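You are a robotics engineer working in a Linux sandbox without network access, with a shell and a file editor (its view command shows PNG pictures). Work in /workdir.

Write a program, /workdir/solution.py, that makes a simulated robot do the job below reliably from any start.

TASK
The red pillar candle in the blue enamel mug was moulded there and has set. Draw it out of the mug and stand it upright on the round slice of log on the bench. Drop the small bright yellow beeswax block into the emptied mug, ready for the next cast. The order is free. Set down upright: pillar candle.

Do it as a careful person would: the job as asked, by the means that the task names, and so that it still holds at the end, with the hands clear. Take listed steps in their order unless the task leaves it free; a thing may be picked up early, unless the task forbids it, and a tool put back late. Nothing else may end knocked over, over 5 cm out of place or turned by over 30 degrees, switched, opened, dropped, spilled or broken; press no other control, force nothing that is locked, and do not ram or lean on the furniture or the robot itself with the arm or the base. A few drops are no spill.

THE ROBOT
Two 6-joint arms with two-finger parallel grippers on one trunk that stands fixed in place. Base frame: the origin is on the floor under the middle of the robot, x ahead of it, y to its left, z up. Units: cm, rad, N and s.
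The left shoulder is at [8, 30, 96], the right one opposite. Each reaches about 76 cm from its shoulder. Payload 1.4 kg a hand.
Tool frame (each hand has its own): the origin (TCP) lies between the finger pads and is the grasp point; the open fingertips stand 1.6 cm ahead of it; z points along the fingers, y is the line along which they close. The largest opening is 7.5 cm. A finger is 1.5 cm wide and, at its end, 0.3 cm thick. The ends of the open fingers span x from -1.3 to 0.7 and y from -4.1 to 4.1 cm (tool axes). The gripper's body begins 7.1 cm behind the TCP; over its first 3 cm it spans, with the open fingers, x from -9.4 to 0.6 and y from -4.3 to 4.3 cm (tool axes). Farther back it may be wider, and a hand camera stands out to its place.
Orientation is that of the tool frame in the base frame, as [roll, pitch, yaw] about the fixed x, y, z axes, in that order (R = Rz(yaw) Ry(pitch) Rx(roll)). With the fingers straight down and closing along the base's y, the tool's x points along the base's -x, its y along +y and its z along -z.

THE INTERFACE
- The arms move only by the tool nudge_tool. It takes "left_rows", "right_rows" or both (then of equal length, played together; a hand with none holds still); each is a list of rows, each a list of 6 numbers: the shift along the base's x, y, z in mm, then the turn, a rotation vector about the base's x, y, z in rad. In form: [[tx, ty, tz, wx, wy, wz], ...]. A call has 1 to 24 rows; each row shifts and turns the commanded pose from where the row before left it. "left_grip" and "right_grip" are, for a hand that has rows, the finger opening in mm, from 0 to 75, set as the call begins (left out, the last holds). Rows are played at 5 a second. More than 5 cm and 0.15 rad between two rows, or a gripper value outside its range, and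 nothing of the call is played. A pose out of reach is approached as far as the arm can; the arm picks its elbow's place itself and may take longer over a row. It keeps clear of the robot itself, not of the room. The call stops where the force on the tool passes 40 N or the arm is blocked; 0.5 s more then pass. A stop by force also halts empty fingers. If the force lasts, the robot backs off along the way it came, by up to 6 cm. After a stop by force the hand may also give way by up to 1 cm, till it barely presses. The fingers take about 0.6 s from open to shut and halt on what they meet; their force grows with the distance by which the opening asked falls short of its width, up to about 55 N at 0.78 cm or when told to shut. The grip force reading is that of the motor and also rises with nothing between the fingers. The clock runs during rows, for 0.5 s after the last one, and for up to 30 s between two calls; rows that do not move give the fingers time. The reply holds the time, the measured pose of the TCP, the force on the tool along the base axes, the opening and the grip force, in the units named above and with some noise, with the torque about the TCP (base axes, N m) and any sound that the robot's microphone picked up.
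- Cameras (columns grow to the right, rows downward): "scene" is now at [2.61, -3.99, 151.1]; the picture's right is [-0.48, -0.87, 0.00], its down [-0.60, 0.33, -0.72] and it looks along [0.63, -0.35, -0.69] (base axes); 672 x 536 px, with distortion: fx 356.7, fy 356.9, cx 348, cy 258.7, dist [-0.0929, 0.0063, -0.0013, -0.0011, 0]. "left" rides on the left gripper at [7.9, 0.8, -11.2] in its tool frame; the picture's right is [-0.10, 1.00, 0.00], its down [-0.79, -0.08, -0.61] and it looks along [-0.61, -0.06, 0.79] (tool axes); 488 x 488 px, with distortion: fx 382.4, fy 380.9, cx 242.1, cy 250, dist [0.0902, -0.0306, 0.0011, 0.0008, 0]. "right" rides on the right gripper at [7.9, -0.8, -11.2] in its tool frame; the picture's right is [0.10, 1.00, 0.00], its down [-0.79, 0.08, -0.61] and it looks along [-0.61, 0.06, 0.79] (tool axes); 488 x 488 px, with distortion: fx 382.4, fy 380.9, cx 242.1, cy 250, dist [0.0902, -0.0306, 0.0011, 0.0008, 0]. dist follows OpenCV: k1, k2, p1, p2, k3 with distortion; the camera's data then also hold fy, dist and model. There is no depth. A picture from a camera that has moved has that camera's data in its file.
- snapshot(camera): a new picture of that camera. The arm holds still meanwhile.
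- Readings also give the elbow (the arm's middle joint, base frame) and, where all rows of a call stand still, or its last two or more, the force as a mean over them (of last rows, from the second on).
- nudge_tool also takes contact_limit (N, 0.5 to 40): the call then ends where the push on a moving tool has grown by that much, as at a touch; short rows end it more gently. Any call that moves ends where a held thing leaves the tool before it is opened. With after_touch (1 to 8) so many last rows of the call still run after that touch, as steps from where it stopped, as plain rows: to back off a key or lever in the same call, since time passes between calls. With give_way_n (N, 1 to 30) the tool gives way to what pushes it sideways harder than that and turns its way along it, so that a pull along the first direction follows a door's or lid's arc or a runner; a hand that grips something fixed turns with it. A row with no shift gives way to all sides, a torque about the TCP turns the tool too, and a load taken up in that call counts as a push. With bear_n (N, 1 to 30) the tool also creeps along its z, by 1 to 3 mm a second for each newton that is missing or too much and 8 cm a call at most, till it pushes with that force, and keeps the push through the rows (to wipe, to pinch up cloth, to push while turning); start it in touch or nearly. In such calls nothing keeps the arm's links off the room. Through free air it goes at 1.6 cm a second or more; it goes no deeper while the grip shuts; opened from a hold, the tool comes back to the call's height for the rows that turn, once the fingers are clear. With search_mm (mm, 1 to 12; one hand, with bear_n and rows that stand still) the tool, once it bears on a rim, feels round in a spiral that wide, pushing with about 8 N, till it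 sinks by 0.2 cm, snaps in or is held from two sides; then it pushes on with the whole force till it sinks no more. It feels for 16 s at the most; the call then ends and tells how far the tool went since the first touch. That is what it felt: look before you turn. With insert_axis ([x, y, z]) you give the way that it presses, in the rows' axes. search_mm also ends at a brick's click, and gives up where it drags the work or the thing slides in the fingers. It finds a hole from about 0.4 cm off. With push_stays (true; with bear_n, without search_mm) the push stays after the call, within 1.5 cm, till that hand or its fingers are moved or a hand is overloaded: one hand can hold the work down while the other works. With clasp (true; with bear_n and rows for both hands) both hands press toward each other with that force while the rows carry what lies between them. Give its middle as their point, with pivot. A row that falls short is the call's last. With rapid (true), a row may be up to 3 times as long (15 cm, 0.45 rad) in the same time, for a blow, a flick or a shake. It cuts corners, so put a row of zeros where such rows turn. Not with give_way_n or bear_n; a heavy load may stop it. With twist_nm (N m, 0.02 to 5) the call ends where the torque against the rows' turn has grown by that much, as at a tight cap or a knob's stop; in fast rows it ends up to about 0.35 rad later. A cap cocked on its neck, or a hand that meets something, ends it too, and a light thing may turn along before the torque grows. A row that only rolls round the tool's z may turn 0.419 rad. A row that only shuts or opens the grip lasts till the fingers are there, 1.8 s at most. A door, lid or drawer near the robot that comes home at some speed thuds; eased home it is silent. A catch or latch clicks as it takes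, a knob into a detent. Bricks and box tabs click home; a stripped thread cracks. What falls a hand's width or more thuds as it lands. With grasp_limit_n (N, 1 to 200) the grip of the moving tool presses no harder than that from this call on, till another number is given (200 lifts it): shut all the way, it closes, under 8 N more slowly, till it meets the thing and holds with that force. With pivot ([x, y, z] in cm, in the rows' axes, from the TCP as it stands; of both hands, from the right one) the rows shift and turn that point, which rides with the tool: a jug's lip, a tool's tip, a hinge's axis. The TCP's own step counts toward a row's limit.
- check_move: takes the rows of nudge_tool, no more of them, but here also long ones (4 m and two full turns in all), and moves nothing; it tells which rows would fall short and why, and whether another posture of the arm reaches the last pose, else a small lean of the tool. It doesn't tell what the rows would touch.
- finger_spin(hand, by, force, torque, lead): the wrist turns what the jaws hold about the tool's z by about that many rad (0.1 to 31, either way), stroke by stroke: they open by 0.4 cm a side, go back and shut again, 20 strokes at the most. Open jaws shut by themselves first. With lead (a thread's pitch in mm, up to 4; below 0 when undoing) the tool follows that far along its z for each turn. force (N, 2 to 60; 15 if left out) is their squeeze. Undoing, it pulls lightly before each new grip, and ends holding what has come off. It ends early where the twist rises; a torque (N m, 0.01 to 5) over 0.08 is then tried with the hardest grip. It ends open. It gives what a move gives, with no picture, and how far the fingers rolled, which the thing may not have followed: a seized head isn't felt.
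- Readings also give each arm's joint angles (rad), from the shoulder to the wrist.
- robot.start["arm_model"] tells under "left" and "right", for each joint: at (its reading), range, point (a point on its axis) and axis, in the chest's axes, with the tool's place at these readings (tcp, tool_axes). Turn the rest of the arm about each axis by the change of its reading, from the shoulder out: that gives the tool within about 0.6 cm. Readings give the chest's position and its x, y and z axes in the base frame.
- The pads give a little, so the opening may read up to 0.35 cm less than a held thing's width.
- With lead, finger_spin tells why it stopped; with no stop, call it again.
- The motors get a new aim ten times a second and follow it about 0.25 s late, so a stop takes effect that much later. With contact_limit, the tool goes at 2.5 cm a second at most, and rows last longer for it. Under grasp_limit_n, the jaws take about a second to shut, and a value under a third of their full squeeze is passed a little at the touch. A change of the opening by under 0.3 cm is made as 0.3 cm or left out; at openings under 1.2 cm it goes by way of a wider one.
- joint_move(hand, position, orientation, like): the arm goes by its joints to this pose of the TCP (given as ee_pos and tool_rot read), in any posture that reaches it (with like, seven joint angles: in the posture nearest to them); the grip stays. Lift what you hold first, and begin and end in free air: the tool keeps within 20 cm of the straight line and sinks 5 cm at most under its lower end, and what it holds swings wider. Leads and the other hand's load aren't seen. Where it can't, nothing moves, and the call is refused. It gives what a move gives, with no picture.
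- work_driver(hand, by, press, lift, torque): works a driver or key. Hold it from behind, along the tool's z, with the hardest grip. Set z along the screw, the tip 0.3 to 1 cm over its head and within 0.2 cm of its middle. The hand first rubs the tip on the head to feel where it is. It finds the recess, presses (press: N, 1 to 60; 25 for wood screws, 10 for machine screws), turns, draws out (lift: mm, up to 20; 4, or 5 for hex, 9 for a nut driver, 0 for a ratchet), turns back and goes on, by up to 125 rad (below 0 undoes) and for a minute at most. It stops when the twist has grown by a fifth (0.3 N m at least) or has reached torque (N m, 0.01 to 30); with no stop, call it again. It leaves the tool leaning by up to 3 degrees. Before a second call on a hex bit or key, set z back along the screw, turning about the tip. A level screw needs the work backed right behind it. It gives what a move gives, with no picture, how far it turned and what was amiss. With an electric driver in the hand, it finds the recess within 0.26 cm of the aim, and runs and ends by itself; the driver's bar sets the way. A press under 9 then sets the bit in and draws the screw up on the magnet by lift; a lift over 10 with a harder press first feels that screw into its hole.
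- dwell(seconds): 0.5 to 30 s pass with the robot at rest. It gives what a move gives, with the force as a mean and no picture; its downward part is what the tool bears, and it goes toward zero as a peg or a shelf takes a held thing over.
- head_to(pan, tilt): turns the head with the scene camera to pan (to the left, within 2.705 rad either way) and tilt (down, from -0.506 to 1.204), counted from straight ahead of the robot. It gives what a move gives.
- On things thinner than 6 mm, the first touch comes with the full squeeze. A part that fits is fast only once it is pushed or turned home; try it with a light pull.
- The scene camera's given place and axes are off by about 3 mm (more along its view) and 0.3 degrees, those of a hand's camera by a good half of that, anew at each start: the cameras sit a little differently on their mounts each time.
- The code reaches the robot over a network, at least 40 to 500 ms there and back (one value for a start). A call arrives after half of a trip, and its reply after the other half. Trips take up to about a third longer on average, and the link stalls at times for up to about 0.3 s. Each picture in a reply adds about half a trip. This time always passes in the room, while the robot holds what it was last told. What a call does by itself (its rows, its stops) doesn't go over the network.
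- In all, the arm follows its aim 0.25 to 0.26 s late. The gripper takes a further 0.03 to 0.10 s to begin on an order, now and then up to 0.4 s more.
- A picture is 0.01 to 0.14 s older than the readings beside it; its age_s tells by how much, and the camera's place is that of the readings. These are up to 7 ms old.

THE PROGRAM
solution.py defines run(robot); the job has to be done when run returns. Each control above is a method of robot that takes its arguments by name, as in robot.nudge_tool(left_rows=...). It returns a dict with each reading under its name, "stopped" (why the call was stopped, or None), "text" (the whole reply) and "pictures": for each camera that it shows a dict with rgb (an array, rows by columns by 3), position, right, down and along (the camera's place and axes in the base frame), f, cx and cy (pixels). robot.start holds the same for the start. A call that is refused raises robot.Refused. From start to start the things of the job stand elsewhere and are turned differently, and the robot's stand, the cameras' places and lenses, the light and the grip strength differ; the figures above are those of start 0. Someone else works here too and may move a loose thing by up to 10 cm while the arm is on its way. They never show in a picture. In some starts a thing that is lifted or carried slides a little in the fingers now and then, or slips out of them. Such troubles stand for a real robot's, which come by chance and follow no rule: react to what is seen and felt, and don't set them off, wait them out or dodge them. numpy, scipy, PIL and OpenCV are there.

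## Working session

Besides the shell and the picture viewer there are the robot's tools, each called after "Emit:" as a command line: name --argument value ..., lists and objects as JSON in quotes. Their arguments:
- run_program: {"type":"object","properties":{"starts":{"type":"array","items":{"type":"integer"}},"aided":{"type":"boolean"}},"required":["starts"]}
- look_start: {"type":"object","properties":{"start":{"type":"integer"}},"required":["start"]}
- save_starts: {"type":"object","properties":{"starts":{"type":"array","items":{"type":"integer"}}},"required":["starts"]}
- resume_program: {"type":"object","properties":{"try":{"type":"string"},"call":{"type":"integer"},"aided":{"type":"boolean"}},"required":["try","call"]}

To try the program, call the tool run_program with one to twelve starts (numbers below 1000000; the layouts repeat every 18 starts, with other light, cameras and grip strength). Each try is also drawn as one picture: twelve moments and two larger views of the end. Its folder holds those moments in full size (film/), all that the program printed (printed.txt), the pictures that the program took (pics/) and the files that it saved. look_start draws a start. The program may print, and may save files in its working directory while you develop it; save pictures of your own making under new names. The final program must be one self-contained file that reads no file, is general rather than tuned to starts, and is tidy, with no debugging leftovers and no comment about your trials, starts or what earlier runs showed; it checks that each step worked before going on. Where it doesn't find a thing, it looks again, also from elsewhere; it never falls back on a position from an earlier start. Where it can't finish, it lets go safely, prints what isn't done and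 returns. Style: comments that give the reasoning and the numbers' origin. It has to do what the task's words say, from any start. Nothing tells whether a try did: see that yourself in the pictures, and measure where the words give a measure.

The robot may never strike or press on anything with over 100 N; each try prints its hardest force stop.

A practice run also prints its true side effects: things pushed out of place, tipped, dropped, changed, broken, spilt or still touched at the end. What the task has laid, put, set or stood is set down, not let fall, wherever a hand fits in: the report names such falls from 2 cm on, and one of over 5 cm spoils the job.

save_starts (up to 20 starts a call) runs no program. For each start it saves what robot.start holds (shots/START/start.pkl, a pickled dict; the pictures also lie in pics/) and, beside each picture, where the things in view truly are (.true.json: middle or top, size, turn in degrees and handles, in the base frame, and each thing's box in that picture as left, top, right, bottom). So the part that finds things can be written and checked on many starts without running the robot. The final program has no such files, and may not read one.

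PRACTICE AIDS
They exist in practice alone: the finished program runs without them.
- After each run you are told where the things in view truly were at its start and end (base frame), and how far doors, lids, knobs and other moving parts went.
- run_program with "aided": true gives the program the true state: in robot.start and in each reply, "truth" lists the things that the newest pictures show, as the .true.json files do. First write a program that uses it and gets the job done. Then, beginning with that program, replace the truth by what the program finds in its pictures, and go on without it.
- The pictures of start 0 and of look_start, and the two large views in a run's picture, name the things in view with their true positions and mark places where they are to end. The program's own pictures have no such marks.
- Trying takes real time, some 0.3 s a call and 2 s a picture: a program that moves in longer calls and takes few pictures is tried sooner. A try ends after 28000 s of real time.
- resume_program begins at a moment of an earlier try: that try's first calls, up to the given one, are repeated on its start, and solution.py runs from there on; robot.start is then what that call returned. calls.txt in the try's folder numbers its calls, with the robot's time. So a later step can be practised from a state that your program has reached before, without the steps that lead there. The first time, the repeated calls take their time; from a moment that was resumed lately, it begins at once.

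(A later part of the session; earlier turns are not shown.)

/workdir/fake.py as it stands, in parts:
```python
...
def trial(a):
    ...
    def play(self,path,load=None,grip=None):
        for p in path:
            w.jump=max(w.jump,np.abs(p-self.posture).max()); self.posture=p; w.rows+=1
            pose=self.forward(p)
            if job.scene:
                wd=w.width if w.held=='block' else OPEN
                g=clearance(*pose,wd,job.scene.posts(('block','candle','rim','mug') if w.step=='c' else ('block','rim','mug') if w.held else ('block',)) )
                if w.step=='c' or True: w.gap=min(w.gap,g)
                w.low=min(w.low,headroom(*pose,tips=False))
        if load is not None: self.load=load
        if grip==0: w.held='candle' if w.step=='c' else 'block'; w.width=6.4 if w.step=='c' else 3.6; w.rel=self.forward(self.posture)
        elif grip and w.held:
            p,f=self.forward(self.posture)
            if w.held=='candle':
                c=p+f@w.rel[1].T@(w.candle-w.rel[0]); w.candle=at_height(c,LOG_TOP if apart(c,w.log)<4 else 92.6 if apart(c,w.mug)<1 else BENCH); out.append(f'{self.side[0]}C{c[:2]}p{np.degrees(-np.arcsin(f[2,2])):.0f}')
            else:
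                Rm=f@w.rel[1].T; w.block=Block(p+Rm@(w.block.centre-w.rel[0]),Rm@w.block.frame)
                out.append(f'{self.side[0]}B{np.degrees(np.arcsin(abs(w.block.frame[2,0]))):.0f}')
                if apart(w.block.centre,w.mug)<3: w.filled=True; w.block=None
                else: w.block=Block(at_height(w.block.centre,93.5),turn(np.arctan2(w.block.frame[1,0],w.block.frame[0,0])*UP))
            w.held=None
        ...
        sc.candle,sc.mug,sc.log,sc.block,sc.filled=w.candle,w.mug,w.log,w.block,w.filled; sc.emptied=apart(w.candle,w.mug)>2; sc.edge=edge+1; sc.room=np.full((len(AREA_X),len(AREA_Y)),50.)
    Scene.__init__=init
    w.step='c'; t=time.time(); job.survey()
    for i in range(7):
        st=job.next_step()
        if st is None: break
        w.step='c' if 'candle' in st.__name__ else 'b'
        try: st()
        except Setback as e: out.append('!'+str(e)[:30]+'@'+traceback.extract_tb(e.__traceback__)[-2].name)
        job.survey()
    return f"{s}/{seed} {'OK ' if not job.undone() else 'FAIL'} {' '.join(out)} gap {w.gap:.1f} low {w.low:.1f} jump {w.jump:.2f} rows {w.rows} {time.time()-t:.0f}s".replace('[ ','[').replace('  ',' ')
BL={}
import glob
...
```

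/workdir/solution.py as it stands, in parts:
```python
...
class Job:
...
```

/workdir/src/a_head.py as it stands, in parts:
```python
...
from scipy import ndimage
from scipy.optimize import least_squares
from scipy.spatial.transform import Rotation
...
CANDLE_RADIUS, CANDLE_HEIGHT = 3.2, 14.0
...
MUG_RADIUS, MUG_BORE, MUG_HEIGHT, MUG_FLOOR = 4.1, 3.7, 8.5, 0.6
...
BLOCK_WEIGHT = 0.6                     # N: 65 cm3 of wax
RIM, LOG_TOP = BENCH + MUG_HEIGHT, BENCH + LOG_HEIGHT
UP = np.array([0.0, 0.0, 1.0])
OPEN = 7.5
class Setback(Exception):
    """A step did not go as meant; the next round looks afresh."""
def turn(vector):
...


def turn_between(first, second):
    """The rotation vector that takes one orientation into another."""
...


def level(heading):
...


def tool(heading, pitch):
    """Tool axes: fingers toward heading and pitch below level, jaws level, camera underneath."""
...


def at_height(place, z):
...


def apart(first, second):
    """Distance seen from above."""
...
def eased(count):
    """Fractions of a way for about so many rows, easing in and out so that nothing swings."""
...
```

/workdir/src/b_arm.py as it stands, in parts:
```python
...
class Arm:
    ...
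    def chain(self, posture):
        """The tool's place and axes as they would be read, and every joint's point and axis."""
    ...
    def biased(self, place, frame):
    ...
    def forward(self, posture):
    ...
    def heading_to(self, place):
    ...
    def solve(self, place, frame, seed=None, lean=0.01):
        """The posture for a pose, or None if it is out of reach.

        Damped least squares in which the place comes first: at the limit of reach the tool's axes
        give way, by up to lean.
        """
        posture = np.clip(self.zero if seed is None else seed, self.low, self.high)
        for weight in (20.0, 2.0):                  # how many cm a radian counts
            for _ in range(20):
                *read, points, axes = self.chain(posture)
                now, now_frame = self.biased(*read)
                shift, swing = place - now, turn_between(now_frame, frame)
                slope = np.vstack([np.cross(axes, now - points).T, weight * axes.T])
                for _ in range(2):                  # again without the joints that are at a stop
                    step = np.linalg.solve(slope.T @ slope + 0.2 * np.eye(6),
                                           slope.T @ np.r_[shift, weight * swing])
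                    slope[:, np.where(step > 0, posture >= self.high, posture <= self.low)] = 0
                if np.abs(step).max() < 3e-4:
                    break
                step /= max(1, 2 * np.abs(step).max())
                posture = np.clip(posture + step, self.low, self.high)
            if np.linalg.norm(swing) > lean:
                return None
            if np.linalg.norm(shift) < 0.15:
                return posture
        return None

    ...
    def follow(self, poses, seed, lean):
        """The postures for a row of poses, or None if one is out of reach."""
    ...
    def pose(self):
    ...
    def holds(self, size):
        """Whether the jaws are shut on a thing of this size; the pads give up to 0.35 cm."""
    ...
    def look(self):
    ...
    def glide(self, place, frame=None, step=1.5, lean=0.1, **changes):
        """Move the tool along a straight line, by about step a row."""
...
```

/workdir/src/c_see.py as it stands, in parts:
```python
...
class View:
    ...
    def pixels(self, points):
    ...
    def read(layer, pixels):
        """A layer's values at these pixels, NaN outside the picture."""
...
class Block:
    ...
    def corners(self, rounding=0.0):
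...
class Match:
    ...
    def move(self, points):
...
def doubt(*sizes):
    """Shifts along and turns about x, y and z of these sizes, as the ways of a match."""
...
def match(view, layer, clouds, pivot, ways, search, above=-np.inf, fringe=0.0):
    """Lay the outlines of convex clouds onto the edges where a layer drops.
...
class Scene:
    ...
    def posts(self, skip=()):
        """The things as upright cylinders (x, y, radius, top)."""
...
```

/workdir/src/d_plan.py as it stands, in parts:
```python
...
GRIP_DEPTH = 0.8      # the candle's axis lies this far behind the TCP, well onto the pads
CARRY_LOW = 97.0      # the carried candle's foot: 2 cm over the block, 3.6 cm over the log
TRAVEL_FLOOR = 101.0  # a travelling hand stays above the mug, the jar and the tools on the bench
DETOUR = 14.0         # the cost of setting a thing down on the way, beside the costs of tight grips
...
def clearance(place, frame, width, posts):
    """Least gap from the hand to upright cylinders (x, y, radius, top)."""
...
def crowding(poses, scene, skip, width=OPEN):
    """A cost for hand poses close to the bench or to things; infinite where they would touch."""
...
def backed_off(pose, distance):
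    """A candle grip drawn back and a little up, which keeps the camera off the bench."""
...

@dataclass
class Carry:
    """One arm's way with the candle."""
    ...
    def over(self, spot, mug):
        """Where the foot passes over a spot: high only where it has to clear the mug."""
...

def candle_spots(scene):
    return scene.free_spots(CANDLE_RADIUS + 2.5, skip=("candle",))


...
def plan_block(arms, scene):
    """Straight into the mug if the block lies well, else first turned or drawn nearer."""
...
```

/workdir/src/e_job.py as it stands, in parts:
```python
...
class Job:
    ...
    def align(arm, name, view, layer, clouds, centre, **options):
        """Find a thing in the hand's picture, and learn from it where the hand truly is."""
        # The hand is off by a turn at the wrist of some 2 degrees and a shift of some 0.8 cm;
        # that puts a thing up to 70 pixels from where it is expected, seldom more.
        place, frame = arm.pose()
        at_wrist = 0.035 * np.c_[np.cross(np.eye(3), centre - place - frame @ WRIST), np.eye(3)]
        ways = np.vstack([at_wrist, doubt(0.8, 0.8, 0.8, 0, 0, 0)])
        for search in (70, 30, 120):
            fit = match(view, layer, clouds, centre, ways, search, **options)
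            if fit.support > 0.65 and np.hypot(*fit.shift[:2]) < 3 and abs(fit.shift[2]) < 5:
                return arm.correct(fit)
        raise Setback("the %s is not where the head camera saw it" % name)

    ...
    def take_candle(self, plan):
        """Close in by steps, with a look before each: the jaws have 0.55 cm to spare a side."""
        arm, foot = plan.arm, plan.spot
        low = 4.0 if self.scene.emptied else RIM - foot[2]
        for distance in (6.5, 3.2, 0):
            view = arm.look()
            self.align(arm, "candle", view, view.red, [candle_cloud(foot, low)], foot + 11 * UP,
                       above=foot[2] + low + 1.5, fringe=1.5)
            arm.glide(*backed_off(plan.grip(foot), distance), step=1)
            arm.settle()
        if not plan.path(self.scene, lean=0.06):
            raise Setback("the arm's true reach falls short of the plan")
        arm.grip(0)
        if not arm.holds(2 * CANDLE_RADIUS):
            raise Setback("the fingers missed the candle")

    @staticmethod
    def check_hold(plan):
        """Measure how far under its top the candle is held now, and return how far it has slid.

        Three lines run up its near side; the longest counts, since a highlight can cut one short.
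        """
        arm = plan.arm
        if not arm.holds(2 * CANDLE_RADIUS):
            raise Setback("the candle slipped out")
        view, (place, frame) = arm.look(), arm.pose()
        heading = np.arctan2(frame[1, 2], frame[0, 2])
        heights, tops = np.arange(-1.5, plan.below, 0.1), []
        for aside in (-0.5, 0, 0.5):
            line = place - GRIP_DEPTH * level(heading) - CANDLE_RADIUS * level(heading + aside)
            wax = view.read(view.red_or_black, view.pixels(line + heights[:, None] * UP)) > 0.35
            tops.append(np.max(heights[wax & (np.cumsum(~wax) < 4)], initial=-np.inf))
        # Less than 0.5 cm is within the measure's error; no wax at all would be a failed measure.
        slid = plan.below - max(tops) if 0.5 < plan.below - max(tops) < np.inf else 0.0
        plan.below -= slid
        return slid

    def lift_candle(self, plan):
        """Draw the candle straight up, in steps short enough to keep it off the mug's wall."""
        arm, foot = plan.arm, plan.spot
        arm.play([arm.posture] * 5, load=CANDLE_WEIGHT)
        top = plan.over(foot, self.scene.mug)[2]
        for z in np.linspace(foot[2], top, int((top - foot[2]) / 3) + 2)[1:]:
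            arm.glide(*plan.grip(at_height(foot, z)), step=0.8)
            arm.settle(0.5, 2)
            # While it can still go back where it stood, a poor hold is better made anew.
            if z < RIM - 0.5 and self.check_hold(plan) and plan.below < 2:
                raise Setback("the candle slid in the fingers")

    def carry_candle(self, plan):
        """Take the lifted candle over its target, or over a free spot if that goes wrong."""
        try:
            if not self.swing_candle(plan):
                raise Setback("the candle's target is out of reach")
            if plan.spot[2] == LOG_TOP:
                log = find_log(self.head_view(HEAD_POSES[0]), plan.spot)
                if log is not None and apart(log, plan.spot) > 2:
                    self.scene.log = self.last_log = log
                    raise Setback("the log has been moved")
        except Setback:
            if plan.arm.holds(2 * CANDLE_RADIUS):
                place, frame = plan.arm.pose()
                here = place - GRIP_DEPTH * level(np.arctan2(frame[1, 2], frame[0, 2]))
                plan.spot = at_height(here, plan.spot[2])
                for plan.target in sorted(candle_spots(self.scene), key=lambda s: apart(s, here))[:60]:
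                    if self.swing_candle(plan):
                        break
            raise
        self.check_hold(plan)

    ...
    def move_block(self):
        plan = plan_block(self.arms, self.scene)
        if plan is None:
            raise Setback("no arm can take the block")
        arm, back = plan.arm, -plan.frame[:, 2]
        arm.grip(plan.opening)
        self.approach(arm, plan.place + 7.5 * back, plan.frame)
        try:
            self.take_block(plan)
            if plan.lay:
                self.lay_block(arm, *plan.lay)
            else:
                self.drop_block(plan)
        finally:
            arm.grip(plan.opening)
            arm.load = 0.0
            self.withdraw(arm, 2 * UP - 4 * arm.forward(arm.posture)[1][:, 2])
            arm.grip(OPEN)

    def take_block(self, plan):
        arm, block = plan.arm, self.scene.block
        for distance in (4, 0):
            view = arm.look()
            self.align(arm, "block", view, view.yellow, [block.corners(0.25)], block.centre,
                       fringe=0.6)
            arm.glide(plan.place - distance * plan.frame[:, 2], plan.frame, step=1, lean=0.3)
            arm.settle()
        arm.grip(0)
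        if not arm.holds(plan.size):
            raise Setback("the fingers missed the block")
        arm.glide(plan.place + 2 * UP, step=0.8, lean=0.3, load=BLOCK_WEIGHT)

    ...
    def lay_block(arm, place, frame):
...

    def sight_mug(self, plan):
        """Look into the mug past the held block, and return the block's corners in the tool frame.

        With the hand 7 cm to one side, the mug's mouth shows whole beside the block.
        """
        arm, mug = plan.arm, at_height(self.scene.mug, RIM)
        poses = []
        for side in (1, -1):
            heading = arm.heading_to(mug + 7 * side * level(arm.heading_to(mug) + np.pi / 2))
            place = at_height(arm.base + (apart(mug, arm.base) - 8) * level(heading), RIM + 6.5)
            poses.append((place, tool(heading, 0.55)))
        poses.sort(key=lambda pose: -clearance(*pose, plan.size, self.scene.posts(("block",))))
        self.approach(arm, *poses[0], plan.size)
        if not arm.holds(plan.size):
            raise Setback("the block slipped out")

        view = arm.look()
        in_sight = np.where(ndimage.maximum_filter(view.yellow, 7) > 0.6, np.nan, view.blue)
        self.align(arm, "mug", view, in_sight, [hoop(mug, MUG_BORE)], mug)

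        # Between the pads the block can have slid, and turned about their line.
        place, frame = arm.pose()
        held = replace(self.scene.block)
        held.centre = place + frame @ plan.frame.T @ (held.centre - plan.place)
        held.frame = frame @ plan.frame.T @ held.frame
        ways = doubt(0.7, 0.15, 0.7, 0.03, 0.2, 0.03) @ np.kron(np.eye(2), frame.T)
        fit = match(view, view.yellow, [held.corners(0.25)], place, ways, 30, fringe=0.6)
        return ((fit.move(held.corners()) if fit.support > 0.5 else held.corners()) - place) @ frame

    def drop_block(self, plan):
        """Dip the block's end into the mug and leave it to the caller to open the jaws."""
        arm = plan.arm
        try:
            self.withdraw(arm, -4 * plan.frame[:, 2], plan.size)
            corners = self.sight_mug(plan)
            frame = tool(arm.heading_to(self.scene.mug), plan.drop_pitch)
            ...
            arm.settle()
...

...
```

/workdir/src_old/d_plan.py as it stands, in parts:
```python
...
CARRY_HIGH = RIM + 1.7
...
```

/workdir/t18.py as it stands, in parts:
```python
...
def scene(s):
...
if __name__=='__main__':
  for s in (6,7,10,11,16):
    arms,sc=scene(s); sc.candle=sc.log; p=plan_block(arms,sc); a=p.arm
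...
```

```bash
cd /workdir && sed -i 's/for s in (6,7,10,11,16):/for s in (6,7,11):/' t18.py && python t18.py && python - <<'EOF'
from t18 import *
arms,sc=scene(6); sc.candle=sc.log; p=plan_block(arms,sc); a=p.arm
q=a.solve(p.place,p.frame)
for d in range(0,9):
    r=a.solve(p.place-d*p.frame[:,2],p.frame,q,lean=1.0)
    print(d,r,None if r is None else turn_between(a.forward(r)[1],p.frame))
EOF
```

```text
6 [ 57.1 -34.3  93.5] cost 3 [ 0.27 -0.31 -0.91] False aside -0.75 [-0.06  0.98  0.53  1.33  1.86  0.75] None
7 [ 58.5 -34.   93.5] cost 6 [ 0.33  0.41 -0.85] False aside 0.95 [-0.14  0.99  0.52  1.31  1.1  -0.95] None
11 [ 57.9 -28.5  93.5] cost 4 [ 0.28  0.38 -0.88] False aside 0.90 [-0.01  0.99  0.52  1.34  1.18 -0.9 ] None
[-2.53 -1.49  0.49 -1.49  0.08 -2.01] [2.97 2.01 3.   1.49 3.06 2.01] [ 0.01  0.47  1.63  1.04  1.56 -0.  ]
0 [ 58.  -23.1] [74.3, 52.5] log [64.5, 59.2]
1 [68. -2.] [69.8, 68.0] log [69.3, 82.5]
2 [66.3 -7. ] [70.7, 64.5] log [66.0, 75.9]
3 [68.   4.6] [67.0, 71.0] log [59.2, 74.4]
4 [70.4 -7. ] [74.3, 68.4] log [56.5, 66.1]
5 [ 63.  -21.9] [77.1, 57.6] log [67.5, 66.9]
6 [ 63.  -10.7] [70.0, 60.2] log [64.9, 72.5]
7 [ 63.  -12.3] [71.0, 59.7] log [59.5, 63.2]
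8 [ 59.2 -12. ] [67.8, 56.1] log [64.1, 75.6]
9 [ 63.  -18.8] [75.0, 58.1] log [70.5, 73.0]
10 [ 63.  -13.8] [71.9, 59.2] log [59.6, 64.6]
11 [ 59. -12.] [67.6, 56.0] log [57.0, 58.9]
12 [ 63.  -14.5] [72.3, 59.1] log [67.6, 75.6]
13 [68.   7.7] [65.9, 72.6] log [59.5, 83.4]
14 [63.  -8.4] [68.7, 61.0] log [61.4, 71.4]
15 [ 63.  -17.1] [73.9, 58.4] log [61.6, 60.2]
16 [ 63.  -14.4] [72.2, 59.1] log [64.5, 73.4]
17 [ 72.6 -12. ] [78.7, 69.0] log [68.6, 74.0]
103 [70.9 72.2 73.5 74.3 75.  76.2 77.  77.5]
108 [68.5 70.1 71.5 72.5 73.4 74.8 75.9 76.6]
111 [66.8 68.5 70.1 71.1 72.1 73.7 75.  75.8]
113 [65.5 67.3 68.9 70.1 71.1 72.9 74.2 75.2]
115 [64.1 66.  67.7 68.9 70.  71.9 73.4 74.5]
0 [-0.06  0.98  0.53  1.33  1.86  0.75] [ 0.  0. -0.]
1 [-0.06  0.98  0.49  1.37  1.87  0.75] [ 0.  0. -0.]
2 [-0.05  0.96  0.49  1.39  1.87  0.76] [ 0.  0. -0.]
3 [-0.05  0.94  0.49  1.4   1.87  0.76] [ 0.    0.02 -0.  ]
4 [-0.04  0.92  0.49  1.41  1.87  0.77] [ 0.    0.03 -0.  ]
5 [-0.03  0.9   0.49  1.42  1.87  0.77] [ 0.    0.04 -0.01]
6 [-0.03  0.88  0.49  1.43  1.87  0.77] [ 0.    0.05 -0.01]
7 None None
8 None None
```

```bash
cd /workdir && python - <<'EOF'
from t18 import *
arms,sc=scene(6); sc.candle=sc.log; p=plan_block(arms,sc); self=p.arm
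posture=self.solve(p.place,p.frame); place,frame=p.place-7*p.frame[:,2],p.frame
np.set_printoptions(precision=3)
for weight in (20.0, 2.0):
    for it in range(20):
        *read, points, axes = self.chain(posture)
        now, now_frame = self.biased(*read)
        shift, swing = place - now, turn_between(now_frame, frame)
        slope = np.vstack([np.cross(axes, now - points).T, weight * axes.T])
        for _ in range(2):
            step = np.linalg.solve(slope.T @ slope + 0.2 * np.eye(6), slope.T @ np.r_[shift, weight * swing])
            slope[:, np.where(step > 0, posture >= self.high, posture <= self.low)] = 0
        if it<7: print(weight,posture,round(np.linalg.norm(shift),2),round(np.linalg.norm(swing),3),step)
        if np.abs(step).max() < 3e-4: break
        step /= max(1, 2 * np.abs(step).max())
        posture = np.clip(posture + step, self.low, self.high)
EOF
```

```text
20.0 [-0.063  0.978  0.531  1.33   1.864  0.747] 7.0 0.0 [ 0.04   0.003 -0.272  0.279  0.012  0.04 ]
20.0 [-0.023  0.981  0.49   1.486  1.876  0.787] 5.94 0.106 [ 0.003 -0.122  0.     0.     0.002  0.005]
20.0 [-0.02   0.859  0.49   1.486  1.879  0.791] 1.15 0.017 [0.001 0.003 0.    0.    0.002 0.004]
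20.0 [-0.018  0.861  0.49   1.486  1.881  0.796] 1.14 0.016 [-0. -0.  0.  0. -0. -0.]
2.0 [-0.018  0.861  0.49   1.486  1.881  0.796] 1.14 0.016 [0.021 0.    0.    0.    0.106 0.245]
2.0 [0.002 0.862 0.49  1.486 1.986 1.041] 0.26 0.258 [ 0.004  0.002  0.     0.     0.006 -0.003]
2.0 [0.006 0.864 0.49  1.486 1.993 1.038] 0.25 0.253 [ 0.     0.     0.     0.     0.001 -0.   ]
2.0 [0.007 0.864 0.49  1.486 1.994 1.038] 0.25 0.253 [ 0.  0.  0.  0.  0. -0.]
```

```bash
cd /workdir && python - <<'EOF'
s=open('src/b_arm.py').read()
old=s[s.index("                for _ in range(2):                  # again"):s.index("                if np.abs(step).max() < 3e-4:")]
new='''                while True:                         # again without each joint that is at a stop
                    step = np.linalg.solve(slope.T @ slope + 0.2 * np.eye(6),
                                           slope.T @ np.r_[shift, weight * swing])
                    stuck = np.where(step > 0, posture >= self.high, posture <= self.low)
                    stuck &= slope.any(axis=0)
                    if not stuck.any():
                        break
                    slope[:, np.argmax(stuck)] = 0
'''
s=s.replace(old,new)
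open('src/b_arm.py','w').write(s)

s=open('src/d_plan.py').read()
old=s[s.index("@dataclass\nclass Carry:"):s.index("def candle_spots")]
new='''def carry_height(spot, mug):
    """Where the candle's foot passes over a spot: high only where it has to clear the mug."""
    beyond = apart(spot, mug) - (MUG_RADIUS + CANDLE_RADIUS + 1.5)
    return at_height(spot, np.clip(CARRY_HIGH - 2 * beyond, CARRY_LOW, CARRY_HIGH))


@dataclass
class Carry:
    """One arm's way with the candle."""
    arm: Arm
    pitch: float
    below: float          # how far under its top the candle is held
    tilt: float           # how far it leans toward the robot when high, which gains reach
    spot: np.ndarray      # where it stands, or would be stood if it were set down now
    target: np.ndarray
    swerves: tuple = (0.0, 0.0)       # the hand's heading, from the arm's line, at both ends
    cost: float = 0.0

    @property
    def hand(self):
        """The TCP from the candle's foot, x along the hand's heading and z along the candle."""
        return np.array([GRIP_DEPTH, 0, CANDLE_HEIGHT - self.below])

    def grip(self, foot, share=0.0):
        """The hand's pose on the candle, at this share of the way."""
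        heading = self.arm.heading_to(foot) + np.interp(share, (0, 1), self.swerves)
        tilt = np.interp(foot[2], (LOG_TOP + 1.2, CARRY_HIGH), (0, self.tilt))
        candle = turn(heading * UP) @ turn([0, -tilt, 0])
        return foot + candle @ self.hand, candle @ tool(0, self.pitch)

    def held(self, points):
        """Where points of the held candle are now."""
        place, frame = self.arm.pose()
        return place + (points - self.hand) @ tool(0, self.pitch) @ frame.T

    def path(self, scene, lean=0.01):
        """Postures from over the spot to over the target; None if reach or room is lacking."""
        way = self.target - self.spot
        poses = [self.grip(carry_height(self.spot + share * way, scene.mug), share)
                 for share in np.r_[0, eased(np.linalg.norm(way) / 1.1)]]
        if min(clearance(*pose, OPEN, scene.posts(("candle",))) for pose in poses) < 1:
            return None
        return self.arm.follow(poses, None, lean)


def plan_carry(arms, scene, start, target):
    """The best way for one arm to take the candle from start to target, or None.

    The candle stands upright at both ends, so one pitch has to serve. A flat hand reaches farthest,
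    but its camera hangs just over the bench; 20 degrees is comfortable, 6 the least that clears.
    """
    best = None
    for arm, pitch, below, tilt in itertools.product(arms, (20, 16, 12, 9, 6), (3.6, 2.6),
                                                     (0, 0.1, 0.2)):
        plan = Carry(arm, np.radians(pitch), below, tilt, start, target,
                     cost=(20 - pitch) ** 2 / 25 + 2 * (3.6 - below) + 60 * tilt ** 2)
        swerves = []
        for foot in (start, target):
            # The extra 0.8 cm is room for the hand camera's corrections.
            far = foot + 0.8 * level(arm.heading_to(foot))
            heights = np.linspace(carry_height(foot, scene.mug)[2], foot[2], 4)
            options = [(np.inf, 0.0)]
            for swerve in (0, 0.2, -0.2, 0.4, -0.4):
                trial, cost = replace(plan, swerves=(swerve, swerve)), 12 * swerve ** 2
                if plan.cost + cost >= (best.cost if best else np.inf) or cost >= min(options)[0]:
                    break
                if not arm.follow([trial.grip(at_height(far, z)) for z in heights], None, 0.01):
                    break
                way_in = [backed_off(trial.grip(foot), distance) for distance in (0, 4, 8)]
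                options.append((cost + crowding(way_in, scene, ("candle", "rim")), swerve))
            plan.cost += min(options)[0]
            swerves.append(min(options)[1])
        plan.swerves = tuple(swerves)
        if plan.cost < (best.cost if best else np.inf) and plan.path(scene):
            best = plan
    return best


'''
s=s.replace(old,new)
s=s.replace("TRAVEL_FLOOR = 101.0 ","CARRY_HIGH = RIM + 3.5\nTRAVEL_FLOOR = 101.0 ")
open('src/d_plan.py','w').write(s)

s=open('src/e_job.py').read()
old=s[s.index("        view, (place, frame) = arm.look(), arm.pose()\n        heading"):s.index("        # Less than 0.5 cm is")]
new='''        view = arm.look()
        heights, tops = np.arange(-1.5, plan.below, 0.1), []
        for aside in (-0.5, 0, 0.5):
            line = (plan.hand[2] + heights[:, None]) * UP - CANDLE_RADIUS * level(aside)
            wax = view.read(view.red_or_black, view.pixels(plan.held(line))) > 0.35
            tops.append(np.max(heights[wax & (np.cumsum(~wax) < 4)], initial=-np.inf))
'''
s=s.replace(old,new)
s=s.replace("top = plan.over(foot, self.scene.mug)[2]","top = carry_height(foot, self.scene.mug)[2]")
s=s.replace('''                place, frame = plan.arm.pose()
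                here = place - GRIP_DEPTH * level(np.arctan2(frame[1, 2], frame[0, 2]))
                plan.spot = at_height(here, plan.spot[2])
''','''                plan.spot = here = at_height(plan.held(np.zeros(3)), plan.spot[2])
''')
s=s.replace("arm.glide(*plan.grip(at_height(foot, z)), step=0.8)","arm.glide(*plan.grip(at_height(foot, z)), step=0.8, lean=0.15)")
open('src/e_job.py','w').write(s)
s=open('fake.py').read()
s=s.replace("C{c[:2]}p","C{c[0]:.0f},{c[1]:.0f}p").replace("        except Setback as e: out.append('!'+str(e)[:30]+'@'+traceback.extract_tb(e.__traceback__)[-2].name)","""        except Setback as e:
            m='!'+str(e)[:20]+'@'+traceback.extract_tb(e.__traceback__)[-2].name
            if m in out: break
            out.append(m)""")
open('fake.py','w').write(s)
EOF
time python fake.py "[0]" 0
```

```text
0/0 OK rC60,-5p20 rB61 gap 1.3 low 93.3 jump 0.14 rows 280 0s
1/0 OK lC74,17p16 rB45 gap 3.1 low 93.2 jump 0.18 rows 283 0s
2/0 OK lC69,12p12 rB49 gap 1.6 low 93.2 jump 0.13 rows 285 0s
3/0 OK lC64,17p16 rB53 gap 2.2 low 93.2 jump 0.12 rows 280 0s
4/0 OK rC59,10p20 rB53 gap 2.2 low 93.2 jump 0.11 rows 285 1s
5/0 OK rC66,-1p20 rB65 gap 2.1 low 95.1 jump 0.13 rows 286 0s
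6/0 OK lC67,9p16 rB57 gap 1.3 low 93.3 jump 0.14 rows 288 0s
7/0 OK rC59,4p20 rB53 gap 2.2 low 93.2 jump 0.15 rows 279 0s
8/0 OK lC68,13p16 rB61 gap 2.5 low 95.5 jump 0.12 rows 294 0s
9/0 OK rC57,-0p20 lC71,3p12 rB61 gap 2.2 low 94.1 jump 0.14 rows 415 2s
10/0 FAIL rC60,5p20 !a pose is out of the@move_block gap 8.5 low 96.7 jump 0.15 rows 175 0s
11/0 OK rC56,2p20 rB53 gap 1.5 low 93.5 jump 0.14 rows 281 0s
12/0 OK lC70,10p9 rB53 gap 1.5 low 93.5 jump 0.12 rows 294 1s
13/0 OK lC65,28p20 rB49 gap 3.1 low 93.2 jump 0.12 rows 282 1s
14/0 OK lC64,11p20 rB49 gap -0.2 low 93.2 jump 0.16 rows 281 2s
15/0 OK rC59,-1p20 rB57 gap 1.3 low 93.3 jump 0.14 rows 271 0s
16/0 FAIL lC67,10p9 !a pose is out of the@move_block gap 6.3 low 94.0 jump 0.09 rows 184 1s
17/0 OK rC62,-1p16 lC70,7p16 rB0 rB53 gap 2.2 low 93.2 jump 0.14 rows 497 4s
real	0m8.992s
user	0m14.358s
sys	0m0.203s
```

```bash
cd /workdir && python - <<'EOF'
from t18 import *
import glob
for s in (10,16):
    arms,sc=scene(s); sc.candle=sc.log
    if sc.block is None:
        b=pickle.load(open(f'runs/010_start{s}/log.pkl','rb'))[0]['truth']['beeswax block']; sc.block=Block(np.array(b['centre']),turn(np.radians(b['yaw'])*UP))
    p=plan_block(arms,sc); a=p.arm
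    q=a.solve(p.place,p.frame); print(sc.block.centre,p.cost,p.frame[:,2])
    for d in (0,2,4,6,7.5):
        r=a.solve(p.place-d*p.frame[:,2],p.frame,q,lean=1.0)
        print(d,r,None if r is None else turn_between(a.forward(r)[1],p.frame), a.solve(p.place-d*p.frame[:,2],p.frame,lean=1.0))
EOF
```

```text
[ 53.2 -36.8  93.5] 1.5105183457179263 [ 0.14  0.24 -0.96]
0 [-0.13  0.91  0.63  1.49  1.31 -1.16] [0. 0. 0.] [-0.13  0.91  0.63  1.49  1.31 -1.16]
2 [-0.14  0.86  0.65  1.49  1.31 -1.17] [0.01 0.04 0.01] [-0.14  0.86  0.65  1.49  1.31 -1.17]
4 [-0.15  0.81  0.66  1.49  1.31 -1.17] [0.01 0.07 0.01] [-0.15  0.81  0.66  1.49  1.31 -1.17]
6 [-0.16  0.77  0.67  1.49  1.32 -1.17] [0.02 0.11 0.02] None
7.5 [-0.17  0.73  0.67  1.49  1.32 -1.18] [0.03 0.15 0.02] None
[ 54.6 -33.1  93.5] 1.8420706221294423 [ 0.21  0.27 -0.94]
0 [-0.07  0.89  0.67  1.38  1.28 -0.97] [0. 0. 0.] [-0.07  0.89  0.67  1.38  1.28 -0.97]
2 [-0.08  0.92  0.55  1.48  1.28 -0.98] [0. 0. 0.] [-0.08  0.92  0.55  1.48  1.28 -0.98]
4 [-0.09  0.87  0.57  1.49  1.28 -0.98] [0.   0.03 0.01] [-0.09  0.87  0.57  1.49  1.28 -0.98]
6 None None None
7.5 None None None
```

```bash
cd /workdir && python - <<'EOF'
s=open('src/b_arm.py').read()
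old=s[s.index("                slope = np.vstack([np.cross(axes, now - points).T"):s.index("            if np.linalg.norm(swing) > lean:")]
new='''                slope = np.vstack([np.cross(axes, now - points).T, weight * axes.T, 0.45 * np.eye(6)])
                step = lsq_linear(slope, np.r_[shift, weight * swing, np.zeros(6)],
                                  (self.low - posture, self.high - posture), method="bvls").x
                if np.abs(step).max() < 3e-4:
                    break
                posture = posture + step / max(1, 2 * np.abs(step).max())
'''
s=s.replace(old,new)
open('src/b_arm.py','w').write(s)
s=open('src/a_head.py').read()
s=s.replace("import least_squares","import least_squares, lsq_linear")
open('src/a_head.py','w').write(s)
s=open('src/e_job.py').read()
s=s.replace('''            self.take_block(plan)
            if plan.lay:
                self.lay_block(arm, *plan.lay)
            else:
                self.drop_block(plan)
''','''            corners = self.take_block(plan)
            if plan.lay:
                self.lay_block(arm, *plan.lay)
            else:
                self.drop_block(plan, corners)
''')
s=s.replace('''    def take_block(self, plan):
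''','''    def take_block(self, plan):
        """Close in with two looks, grip and lift; return the block's corners in the tool frame."""
''')
s=s.replace('''        arm.grip(0)
        if not arm.holds(plan.size):
            raise Setback("the fingers missed the block")
        arm.glide(plan.place + 2 * UP, step=0.8, lean=0.3, load=BLOCK_WEIGHT)
''','''        place, frame = arm.pose()
        arm.grip(0)
        if not arm.holds(plan.size):
            raise Setback("the fingers missed the block")
        arm.glide(plan.place + 2 * UP, step=0.8, lean=0.3, load=BLOCK_WEIGHT)
        return (block.corners(0.25) - place) @ frame
''')
s=s.replace('''    def sight_mug(self, plan):
        """Look into the mug past the held block, and return the block's corners in the tool frame.
''','''    def sight_mug(self, plan, corners):
        """Look into the mug past the held block, and return the block's corners as they lie now.
''')
old=s[s.index("        held = replace(self.scene.block)"):s.index("    def drop_block")]
new='''        ways = doubt(0.7, 0.15, 0.7, 0.03, 0.2, 0.03) @ np.kron(np.eye(2), frame.T)
        held = place + corners @ frame.T
        fit = match(view, view.yellow, [held], place, ways, 30, fringe=0.6)
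        return (fit.move(held) - place) @ frame if fit.support > 0.5 else corners

'''
s=s.replace(old,new)
s=s.replace("def drop_block(self, plan):","def drop_block(self, plan, corners):").replace("self.sight_mug(plan)","self.sight_mug(plan, corners)")
open('src/e_job.py','w').write(s)
EOF
time python fake.py "[0,1,2,3]" 0 | awk '{print}' | grep -v -E "OK [lr]C[0-9,-]+p[0-9]+ rB[0-9]+ gap [1-9]"
```

```text
9/0 OK rC57,-0p20 lC71,3p12 rB61 gap 1.9 low 94.1 jump 0.14 rows 415 2s
9/1 OK rC57,-0p20 lC71,3p12 rB61 gap 1.9 low 94.1 jump 0.14 rows 417 2s
9/2 OK rC57,-0p20 lC71,3p12 rB61 gap 1.9 low 94.1 jump 0.13 rows 415 2s
9/3 OK rC57,-1p20 lC71,3p12 rB61 gap 1.9 low 94.1 jump 0.14 rows 416 2s
14/0 OK lC64,11p20 rB49 gap -0.2 low 93.2 jump 0.16 rows 281 2s
14/1 OK lC64,11p20 rB49 gap -0.2 low 93.2 jump 0.13 rows 282 2s
14/2 OK lC64,11p20 rB49 gap -0.2 low 93.2 jump 0.19 rows 282 2s
14/3 OK lC64,11p20 rB49 gap -0.2 low 93.2 jump 0.13 rows 282 2s
17/0 OK rC62,-1p16 lC70,7p16 rB0 rB53 gap 2.2 low 93.2 jump 0.14 rows 497 4s
17/1 OK rC62,-1p16 lC70,7p16 rB0 rB53 gap 2.2 low 93.2 jump 0.14 rows 498 4s
17/2 OK rC62,-1p16 lC70,7p16 rB0 rB53 gap 2.2 low 93.2 jump 0.14 rows 497 4s
17/3 OK rC62,-1p16 lC70,7p16 rB0 rB53 gap 2.2 low 93.2 jump 0.14 rows 499 4s
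real	0m31.017s
user	1m0.807s
sys	0m0.649s
```

```bash
cd /workdir && cat > src/z_dev.py <<'EOF'

import pickle,sys
np.set_printoptions(precision=1,suppress=True,linewidth=190,legacy='1.25')
class Rec:
    def __init__(s,r): s.r=r; s.start=r.start; s.T={}; s.last=None; s.upd(r.start); s.n=0; s.t=0
    def upd(s,o):
        for t in o.get('truth',[]):
            if 'centre' in t and (t['centre'][2]>85 or t['name']!='beeswax block'): s.T[t['name']]=t
    def __getattr__(s,n):
        if n=='Refused': return s.r.Refused
        def f(**k):
            o=getattr(s.r,n)(**k); s.upd(o); s.n+=1
            if n=='snapshot': s.last=o; LOG.append(dict(n=s.n,tag=sys._getframe(2).f_code.co_name,cam=k['camera'],pic=o['pictures'][k['camera']],truth=dict(s.T)))
            if o.get('stopped'): P('STOP',o['stopped'])
            for l in o.get('text','').split('\n'):
                if 'sound' in l.lower() or 'heard' in l.lower(): P('SND',l)
            return o
        return f
LOG=[]; OUT=open('out.txt','w',buffering=1); RR=[]
def P(*a): print(RR[0].n,*a,file=OUT)
def tru():
    T=RR[0].T
    if not T: return ''
    c=T['pillar candle']; m=T['enamel mug']; b=T.get('beeswax block')
    return f"C{np.array(c['centre'])-[0,0,7]}t{c['tilt']:.0f} M{(np.array(m['centre'])-1.93*level(np.radians(m['yaw'])))[:2]}y{m['yaw']:.0f} B{b and np.array(b['centre'])}t{b and b['tilt']} L{np.array(T['plain log slice']['centre'][:2])}"
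_run=run; _match=match
def match(view,layer,clouds,pivot,ways,search,**k):
    f=_match(view,layer,clouds,pivot,ways,search,**k); who=sys._getframe(1).f_code.co_name
    if who in('align','sight_mug'):
        P('  fit',who,sys._getframe(2).f_code.co_name,search,f.shift,np.degrees(Rotation.from_matrix(f.turn).as_rotvec()).round(),f's{f.support:.2f}')
        LOG[-1].setdefault('fits',[]).append((view.position,view.axes,clouds,pivot,ways,f.amounts,k))
    return f
def wrap_(name,after):
    o=Job.__dict__[name]; st=isinstance(o,staticmethod); fn=o.__func__ if st else o
    def g(*a,**k):
        try: r=fn(*a,**k)
        except Setback as e: P('  setback in',name,e); raise
        after(r,*a); return r
    setattr(Job,name,staticmethod(g) if st else g)
def sv(r,j):
    s=j.scene; P('survey C',s.candle,'M',None if s.mug is None else s.mug[:2],'B',s.block and s.block.centre,'L',None if s.log is None else s.log[:2],'fill',s.filled,'|',tru())
wrap_('survey',sv)
wrap_('check_hold',lambda r,p:P(f'  hold slid {r:.1f} below {p.below:.1f} foot',p.held(np.zeros(3)),'w',p.arm.reading[p.arm.side+'_width'],'|',tru()[:34]))
wrap_('take_candle',lambda r,j,p:P(f'  took {p.arm.side} pitch {np.degrees(p.pitch):.0f} below {p.below} tilt {p.tilt} sw {p.swerves} cost {p.cost:.0f} to',p.target,'bias',p.arm.bias[0]))
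wrap_('take_block',lambda r,j,p:P(f'  took block {p.arm.side} size {p.size} op {p.opening} z',p.frame[:,2],f'drop {np.degrees(p.drop_pitch):.0f} lay {p.lay is not None} cost {p.cost:.0f} w',p.arm.reading[p.arm.side+'_width']))
def db(r,j,p,c):
    p.arm.look(); P('  release',p.arm.pose()[0],'|',tru())
wrap_('drop_block',db)
def run(robot):
    RR.append(Rec(robot))
    try: _run(RR[0])
    finally: pickle.dump(LOG,open('log.pkl','wb'))
EOF
cat > mk.sh <<'EOF'
#!/bin/bash
cd /workdir; cat src/{a_head,b_arm,c_see,d_plan,e_job}.py > solution.py
[ "$1" = dev ] && cat src/z_dev.py >> solution.py
python -m py_compile solution.py && wc -l solution.py
EOF
chmod +x mk.sh; ./mk.sh dev
```

```text
1327 solution.py
```

Emit:
run_program --starts '[1,4,6,8]' --aided true

```text
start 1: the program ran to its end; ended at 147 s after 86 calls; force stops 0; side effects: none; picture: runs/011_start1/film.png
truly, at the start (base frame, cm): pillar candle middle [68.0, -2.0, 99.6], turned -90.0 degrees; plain log slice middle [74.0, 16.6, 92.7], turned 1.0 degrees; beeswax block middle [67.0, -16.4, 93.5], turned -6.0 degrees; wicked candle jar middle [65.0, 34.0, 95.5], turned -90.0 degrees; old horseshoe middle [64.7, -53.0, 92.5], turned -90.0 degrees; enamel mug middle [69.9, -2.0, 96.3], turned 0.0 degrees; birdhouse front middle [65.0, 63.0, 92.9], turned 2.0 degrees
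truly, at the end (base frame, cm): pillar candle middle [73.6, 16.7, 100.4], turned -74.0 degrees; plain log slice middle [74.0, 16.6, 92.7], turned 1.0 degrees; beeswax block middle [66.8, -1.6, 95.6], turned 26.0 degrees; old horseshoe middle [64.7, -53.0, 92.5], turned -90.0 degrees; birdhouse front middle [65.0, 63.0, 92.9], turned 2.0 degrees; wicked candle jar middle [65.0, 34.0, 95.5], turned -90.0 degrees
truly, parts that move: wax spigot turns from 0 (shut) to 80 (open) degrees: 0 at the start, 0 to 0 on the way, 0 at the end; tumbler lid turns from 0 (shut) to 100 (open) degrees: -0 at the start, -0 to -0 on the way, -0 at the end; wax melter dial turns from 0 (shut) to 90 (open) degrees: 0 at the start, 0 to 0 on the way, 0 at the end; craft drawer slides from 0 (shut) to 420 (open) mm: 0 at the start, 0 to 0 on the way, 0 at the end; branding iron switch turns from 0 (shut) to 50 (open) degrees: -0 at the start, -0 to -0 on the way, -0 at the end; drill press ram slides from 0 (shut) to 80 (open) mm: -0 at the start, -0 to -0 on the way, -0 at the end; tumbler switch turns from 0 (shut) to 50 (open) degrees: 0 at the start, 0 to 0 on the way, 0 at the end
Done: the candle stands on the log and the block is in the mug.

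start 4: the program ran to its end; ended at 227 s after 136 calls; force stops 0; side effects: candle tipped; candle on the floor; candle was dropped, not set down; picture: runs/011_start4/film.png
truly, at the start (base frame, cm): pillar candle middle [70.4, -7.0, 99.6], turned -90.0 degrees; plain log slice middle [58.8, 9.8, 92.7], turned -162.0 degrees; beeswax block middle [59.0, -12.6, 93.5], turned -173.0 degrees; wicked candle jar middle [67.4, 29.0, 95.5], turned -90.0 degrees; beeswax block middle [68.6, 32.0, 73.0], turned -98.0 degrees; beeswax block middle [68.5, 23.1, 73.0], turned -100.0 degrees; beeswax block middle [68.5, -22.1, 73.0], turned -94.0 degrees; beeswax block middle [68.5, 41.1, 73.0], turned -100.0 degrees; birdhouse front middle [60.0, 63.0, 92.9], turned 2.0 degrees; enamel mug middle [72.3, -7.0, 96.3], turned 0.0 degrees; electric branding iron middle [79.2, -33.0, 95.6], turned 0.0 degrees; craft drawer middle [73.3, 6.0, 74.5], slid to 0.0 (shut 0.0, open 42.0)
truly, at the end (base frame, cm): plain log slice middle [58.8, 9.8, 92.7], turned -162.0 degrees; beeswax block middle [65.6, -7.2, 95.6], turned -149.0 degrees; birdhouse front middle [60.0, 63.0, 92.9], turned 2.0 degrees; old horseshoe middle [59.7, -53.0, 92.5], turned -90.0 degrees; wicked candle jar middle [67.4, 29.0, 95.5], turned -90.0 degrees
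truly, parts that move: craft drawer slides from 0 (shut) to 420 (open) mm: 0 at the start, 0 to 0 on the way, 0 at the end; tumbler lid turns from 0 (shut) to 100 (open) degrees: -0 at the start, -0 to -0 on the way, -0 at the end; wax spigot turns from 0 (shut) to 80 (open) degrees: 0 at the start, 0 to 0 on the way, 0 at the end; wax melter dial turns from 0 (shut) to 90 (open) degrees: 0 at the start, 0 to 0 on the way, 0 at the end
Looking again: the right arm stopped: stopped in row 2 (right hand): the arm was blocked; the commanded pose is now the measured one
Looking again: the right arm stopped: stopped in row 5 (right hand): the arm was blocked; the commanded pose is now the measured one
Looking again: the block is not where the head camera saw it
Not done: the candle does not stand on the log (not found: candle)

start 6: the program ran to its end; ended at 183 s after 120 calls; force stops 0; side effects: none; picture: runs/011_start6/film.png
truly, at the start (base frame, cm): pillar candle middle [63.0, -10.7, 99.6], turned -90.0 degrees; plain log slice middle [67.3, 8.7, 92.7], turned 163.0 degrees; beeswax block middle [57.1, -34.3, 93.5], turned 131.0 degrees; wicked candle jar middle [60.0, 25.3, 95.5], turned -90.0 degrees; enamel mug middle [64.9, -10.7, 96.3], turned 0.0 degrees; craft drawer middle [73.3, 11.0, 74.5], slid to 0.0 (shut 0.0, open 42.0); electric branding iron middle [79.2, -28.0, 95.6], turned 0.0 degrees; birdhouse front middle [60.0, 68.0, 92.9], turned 2.0 degrees
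truly, at the end (base frame, cm): pillar candle middle [68.0, 8.3, 100.4], turned -75.0 degrees; plain log slice middle [67.3, 8.7, 92.7], turned 163.0 degrees; beeswax block middle [63.8, -13.7, 95.6], turned -172.0 degrees; old horseshoe middle [59.7, -48.0, 92.5], turned -90.0 degrees; birdhouse front middle [60.0, 68.0, 92.9], turned 2.0 degrees; wicked candle jar middle [60.0, 25.3, 95.5], turned -90.0 degrees; polish slurry jug middle [61.0, -75.8, 96.0], turned -90.0 degrees; wire wheel switch middle [72.0, -60.0, 95.0], turned to -0.0 degrees (shut 0.0, open 50.0)
truly, parts that move: craft drawer slides from 0 (shut) to 420 (open) mm: 0 at the start, 0 to 0 on the way, 0 at the end; wire wheel switch turns from 0 (shut) to 50 (open) degrees: -0 at the start, -0 to -0 on the way, -0 at the end; tumbler lid turns from 0 (shut) to 100 (open) degrees: -0 at the start, -0 to -0 on the way, -0 at the end; wax spigot turns from 0 (shut) to 80 (open) degrees: 0 at the start, 0 to 0 on the way, 0 at the end; wax melter dial turns from 0 (shut) to 90 (open) degrees: 0 at the start, 0 to 0 on the way, 0 at the end; wire brush wheel turns from 0 (shut) to 360 (open) degrees: 0 at the start, 0 to 0 on the way, 0 at the end; branding iron switch turns from 0 (shut) to 50 (open) degrees: -0 at the start, -0 to -0 on the way, -0 at the end
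Looking again: the left arm stopped: stopped in row 2 (left hand): the arm was blocked; the commanded pose is now the measured one
Done: the candle stands on the log and the block is in the mug.

start 8: the program ran to its end; ended at 166 s after 109 calls; force stops 0; side effects: none; picture: runs/011_start8/film.png
truly, at the start (base frame, cm): pillar candle middle [59.2, -12.0, 99.6], turned -90.0 degrees; plain log slice middle [67.9, 13.4, 92.7], turned -24.0 degrees; beeswax block middle [55.5, -24.1, 93.5], turned 80.0 degrees; wicked candle jar middle [56.2, 24.0, 95.5], turned -90.0 degrees; enamel mug middle [61.1, -12.0, 96.3], turned 0.0 degrees; beeswax block middle [68.5, -27.1, 73.0], turned -94.0 degrees; beeswax block middle [68.6, 27.0, 73.0], turned -98.0 degrees; beeswax block middle [68.5, 36.1, 73.0], turned -100.0 degrees; birdhouse front middle [60.0, 58.0, 92.9], turned 2.0 degrees; beeswax block middle [68.4, -18.2, 73.0], turned -90.0 degrees; old horseshoe middle [59.7, -58.0, 92.5], turned -90.0 degrees; electric branding iron middle [79.2, -38.0, 95.6], turned 0.0 degrees
truly, at the end (base frame, cm): pillar candle middle [67.6, 12.9, 100.4], turned -50.0 degrees; plain log slice middle [67.9, 13.4, 92.7], turned -24.0 degrees; beeswax block middle [58.2, -12.9, 95.6], turned -8.0 degrees; birdhouse front middle [60.0, 58.0, 92.9], turned 2.0 degrees; old horseshoe middle [59.7, -58.0, 92.5], turned -90.0 degrees; wicked candle jar middle [56.2, 24.0, 95.5], turned -90.0 degrees; birch block middle [60.0, 78.0, 94.5], turned -86.0 degrees
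truly, parts that move: wax spigot turns from 0 (shut) to 80 (open) degrees: 0 at the start, 0 to 0 on the way, 0 at the end; craft drawer slides from 0 (shut) to 420 (open) mm: 0 at the start, 0 to 0 on the way, 0 at the end; tumbler lid turns from 0 (shut) to 100 (open) degrees: -0 at the start, -0 to -0 on the way, -0 at the end; wax melter dial turns from 0 (shut) to 90 (open) degrees: 0 at the start, 0 to 0 on the way, 0 at the end; tumbler switch turns from 0 (shut) to 50 (open) degrees: 0 at the start, 0 to 0 on the way, 0 at the end; drill press ram slides from 0 (shut) to 80 (open) mm: -0 at the start, -0 to -0 on the way, -0 at the end; branding iron switch turns from 0 (shut) to 50 (open) degrees: -0 at the start, -0 to -0 on the way, -0 at the end
Looking again: the left arm stopped: stopped in row 5 (left hand): the held thing left the tool; the commanded pose is now the measured one
Done: the candle stands on the log and the block is in the mug.
```

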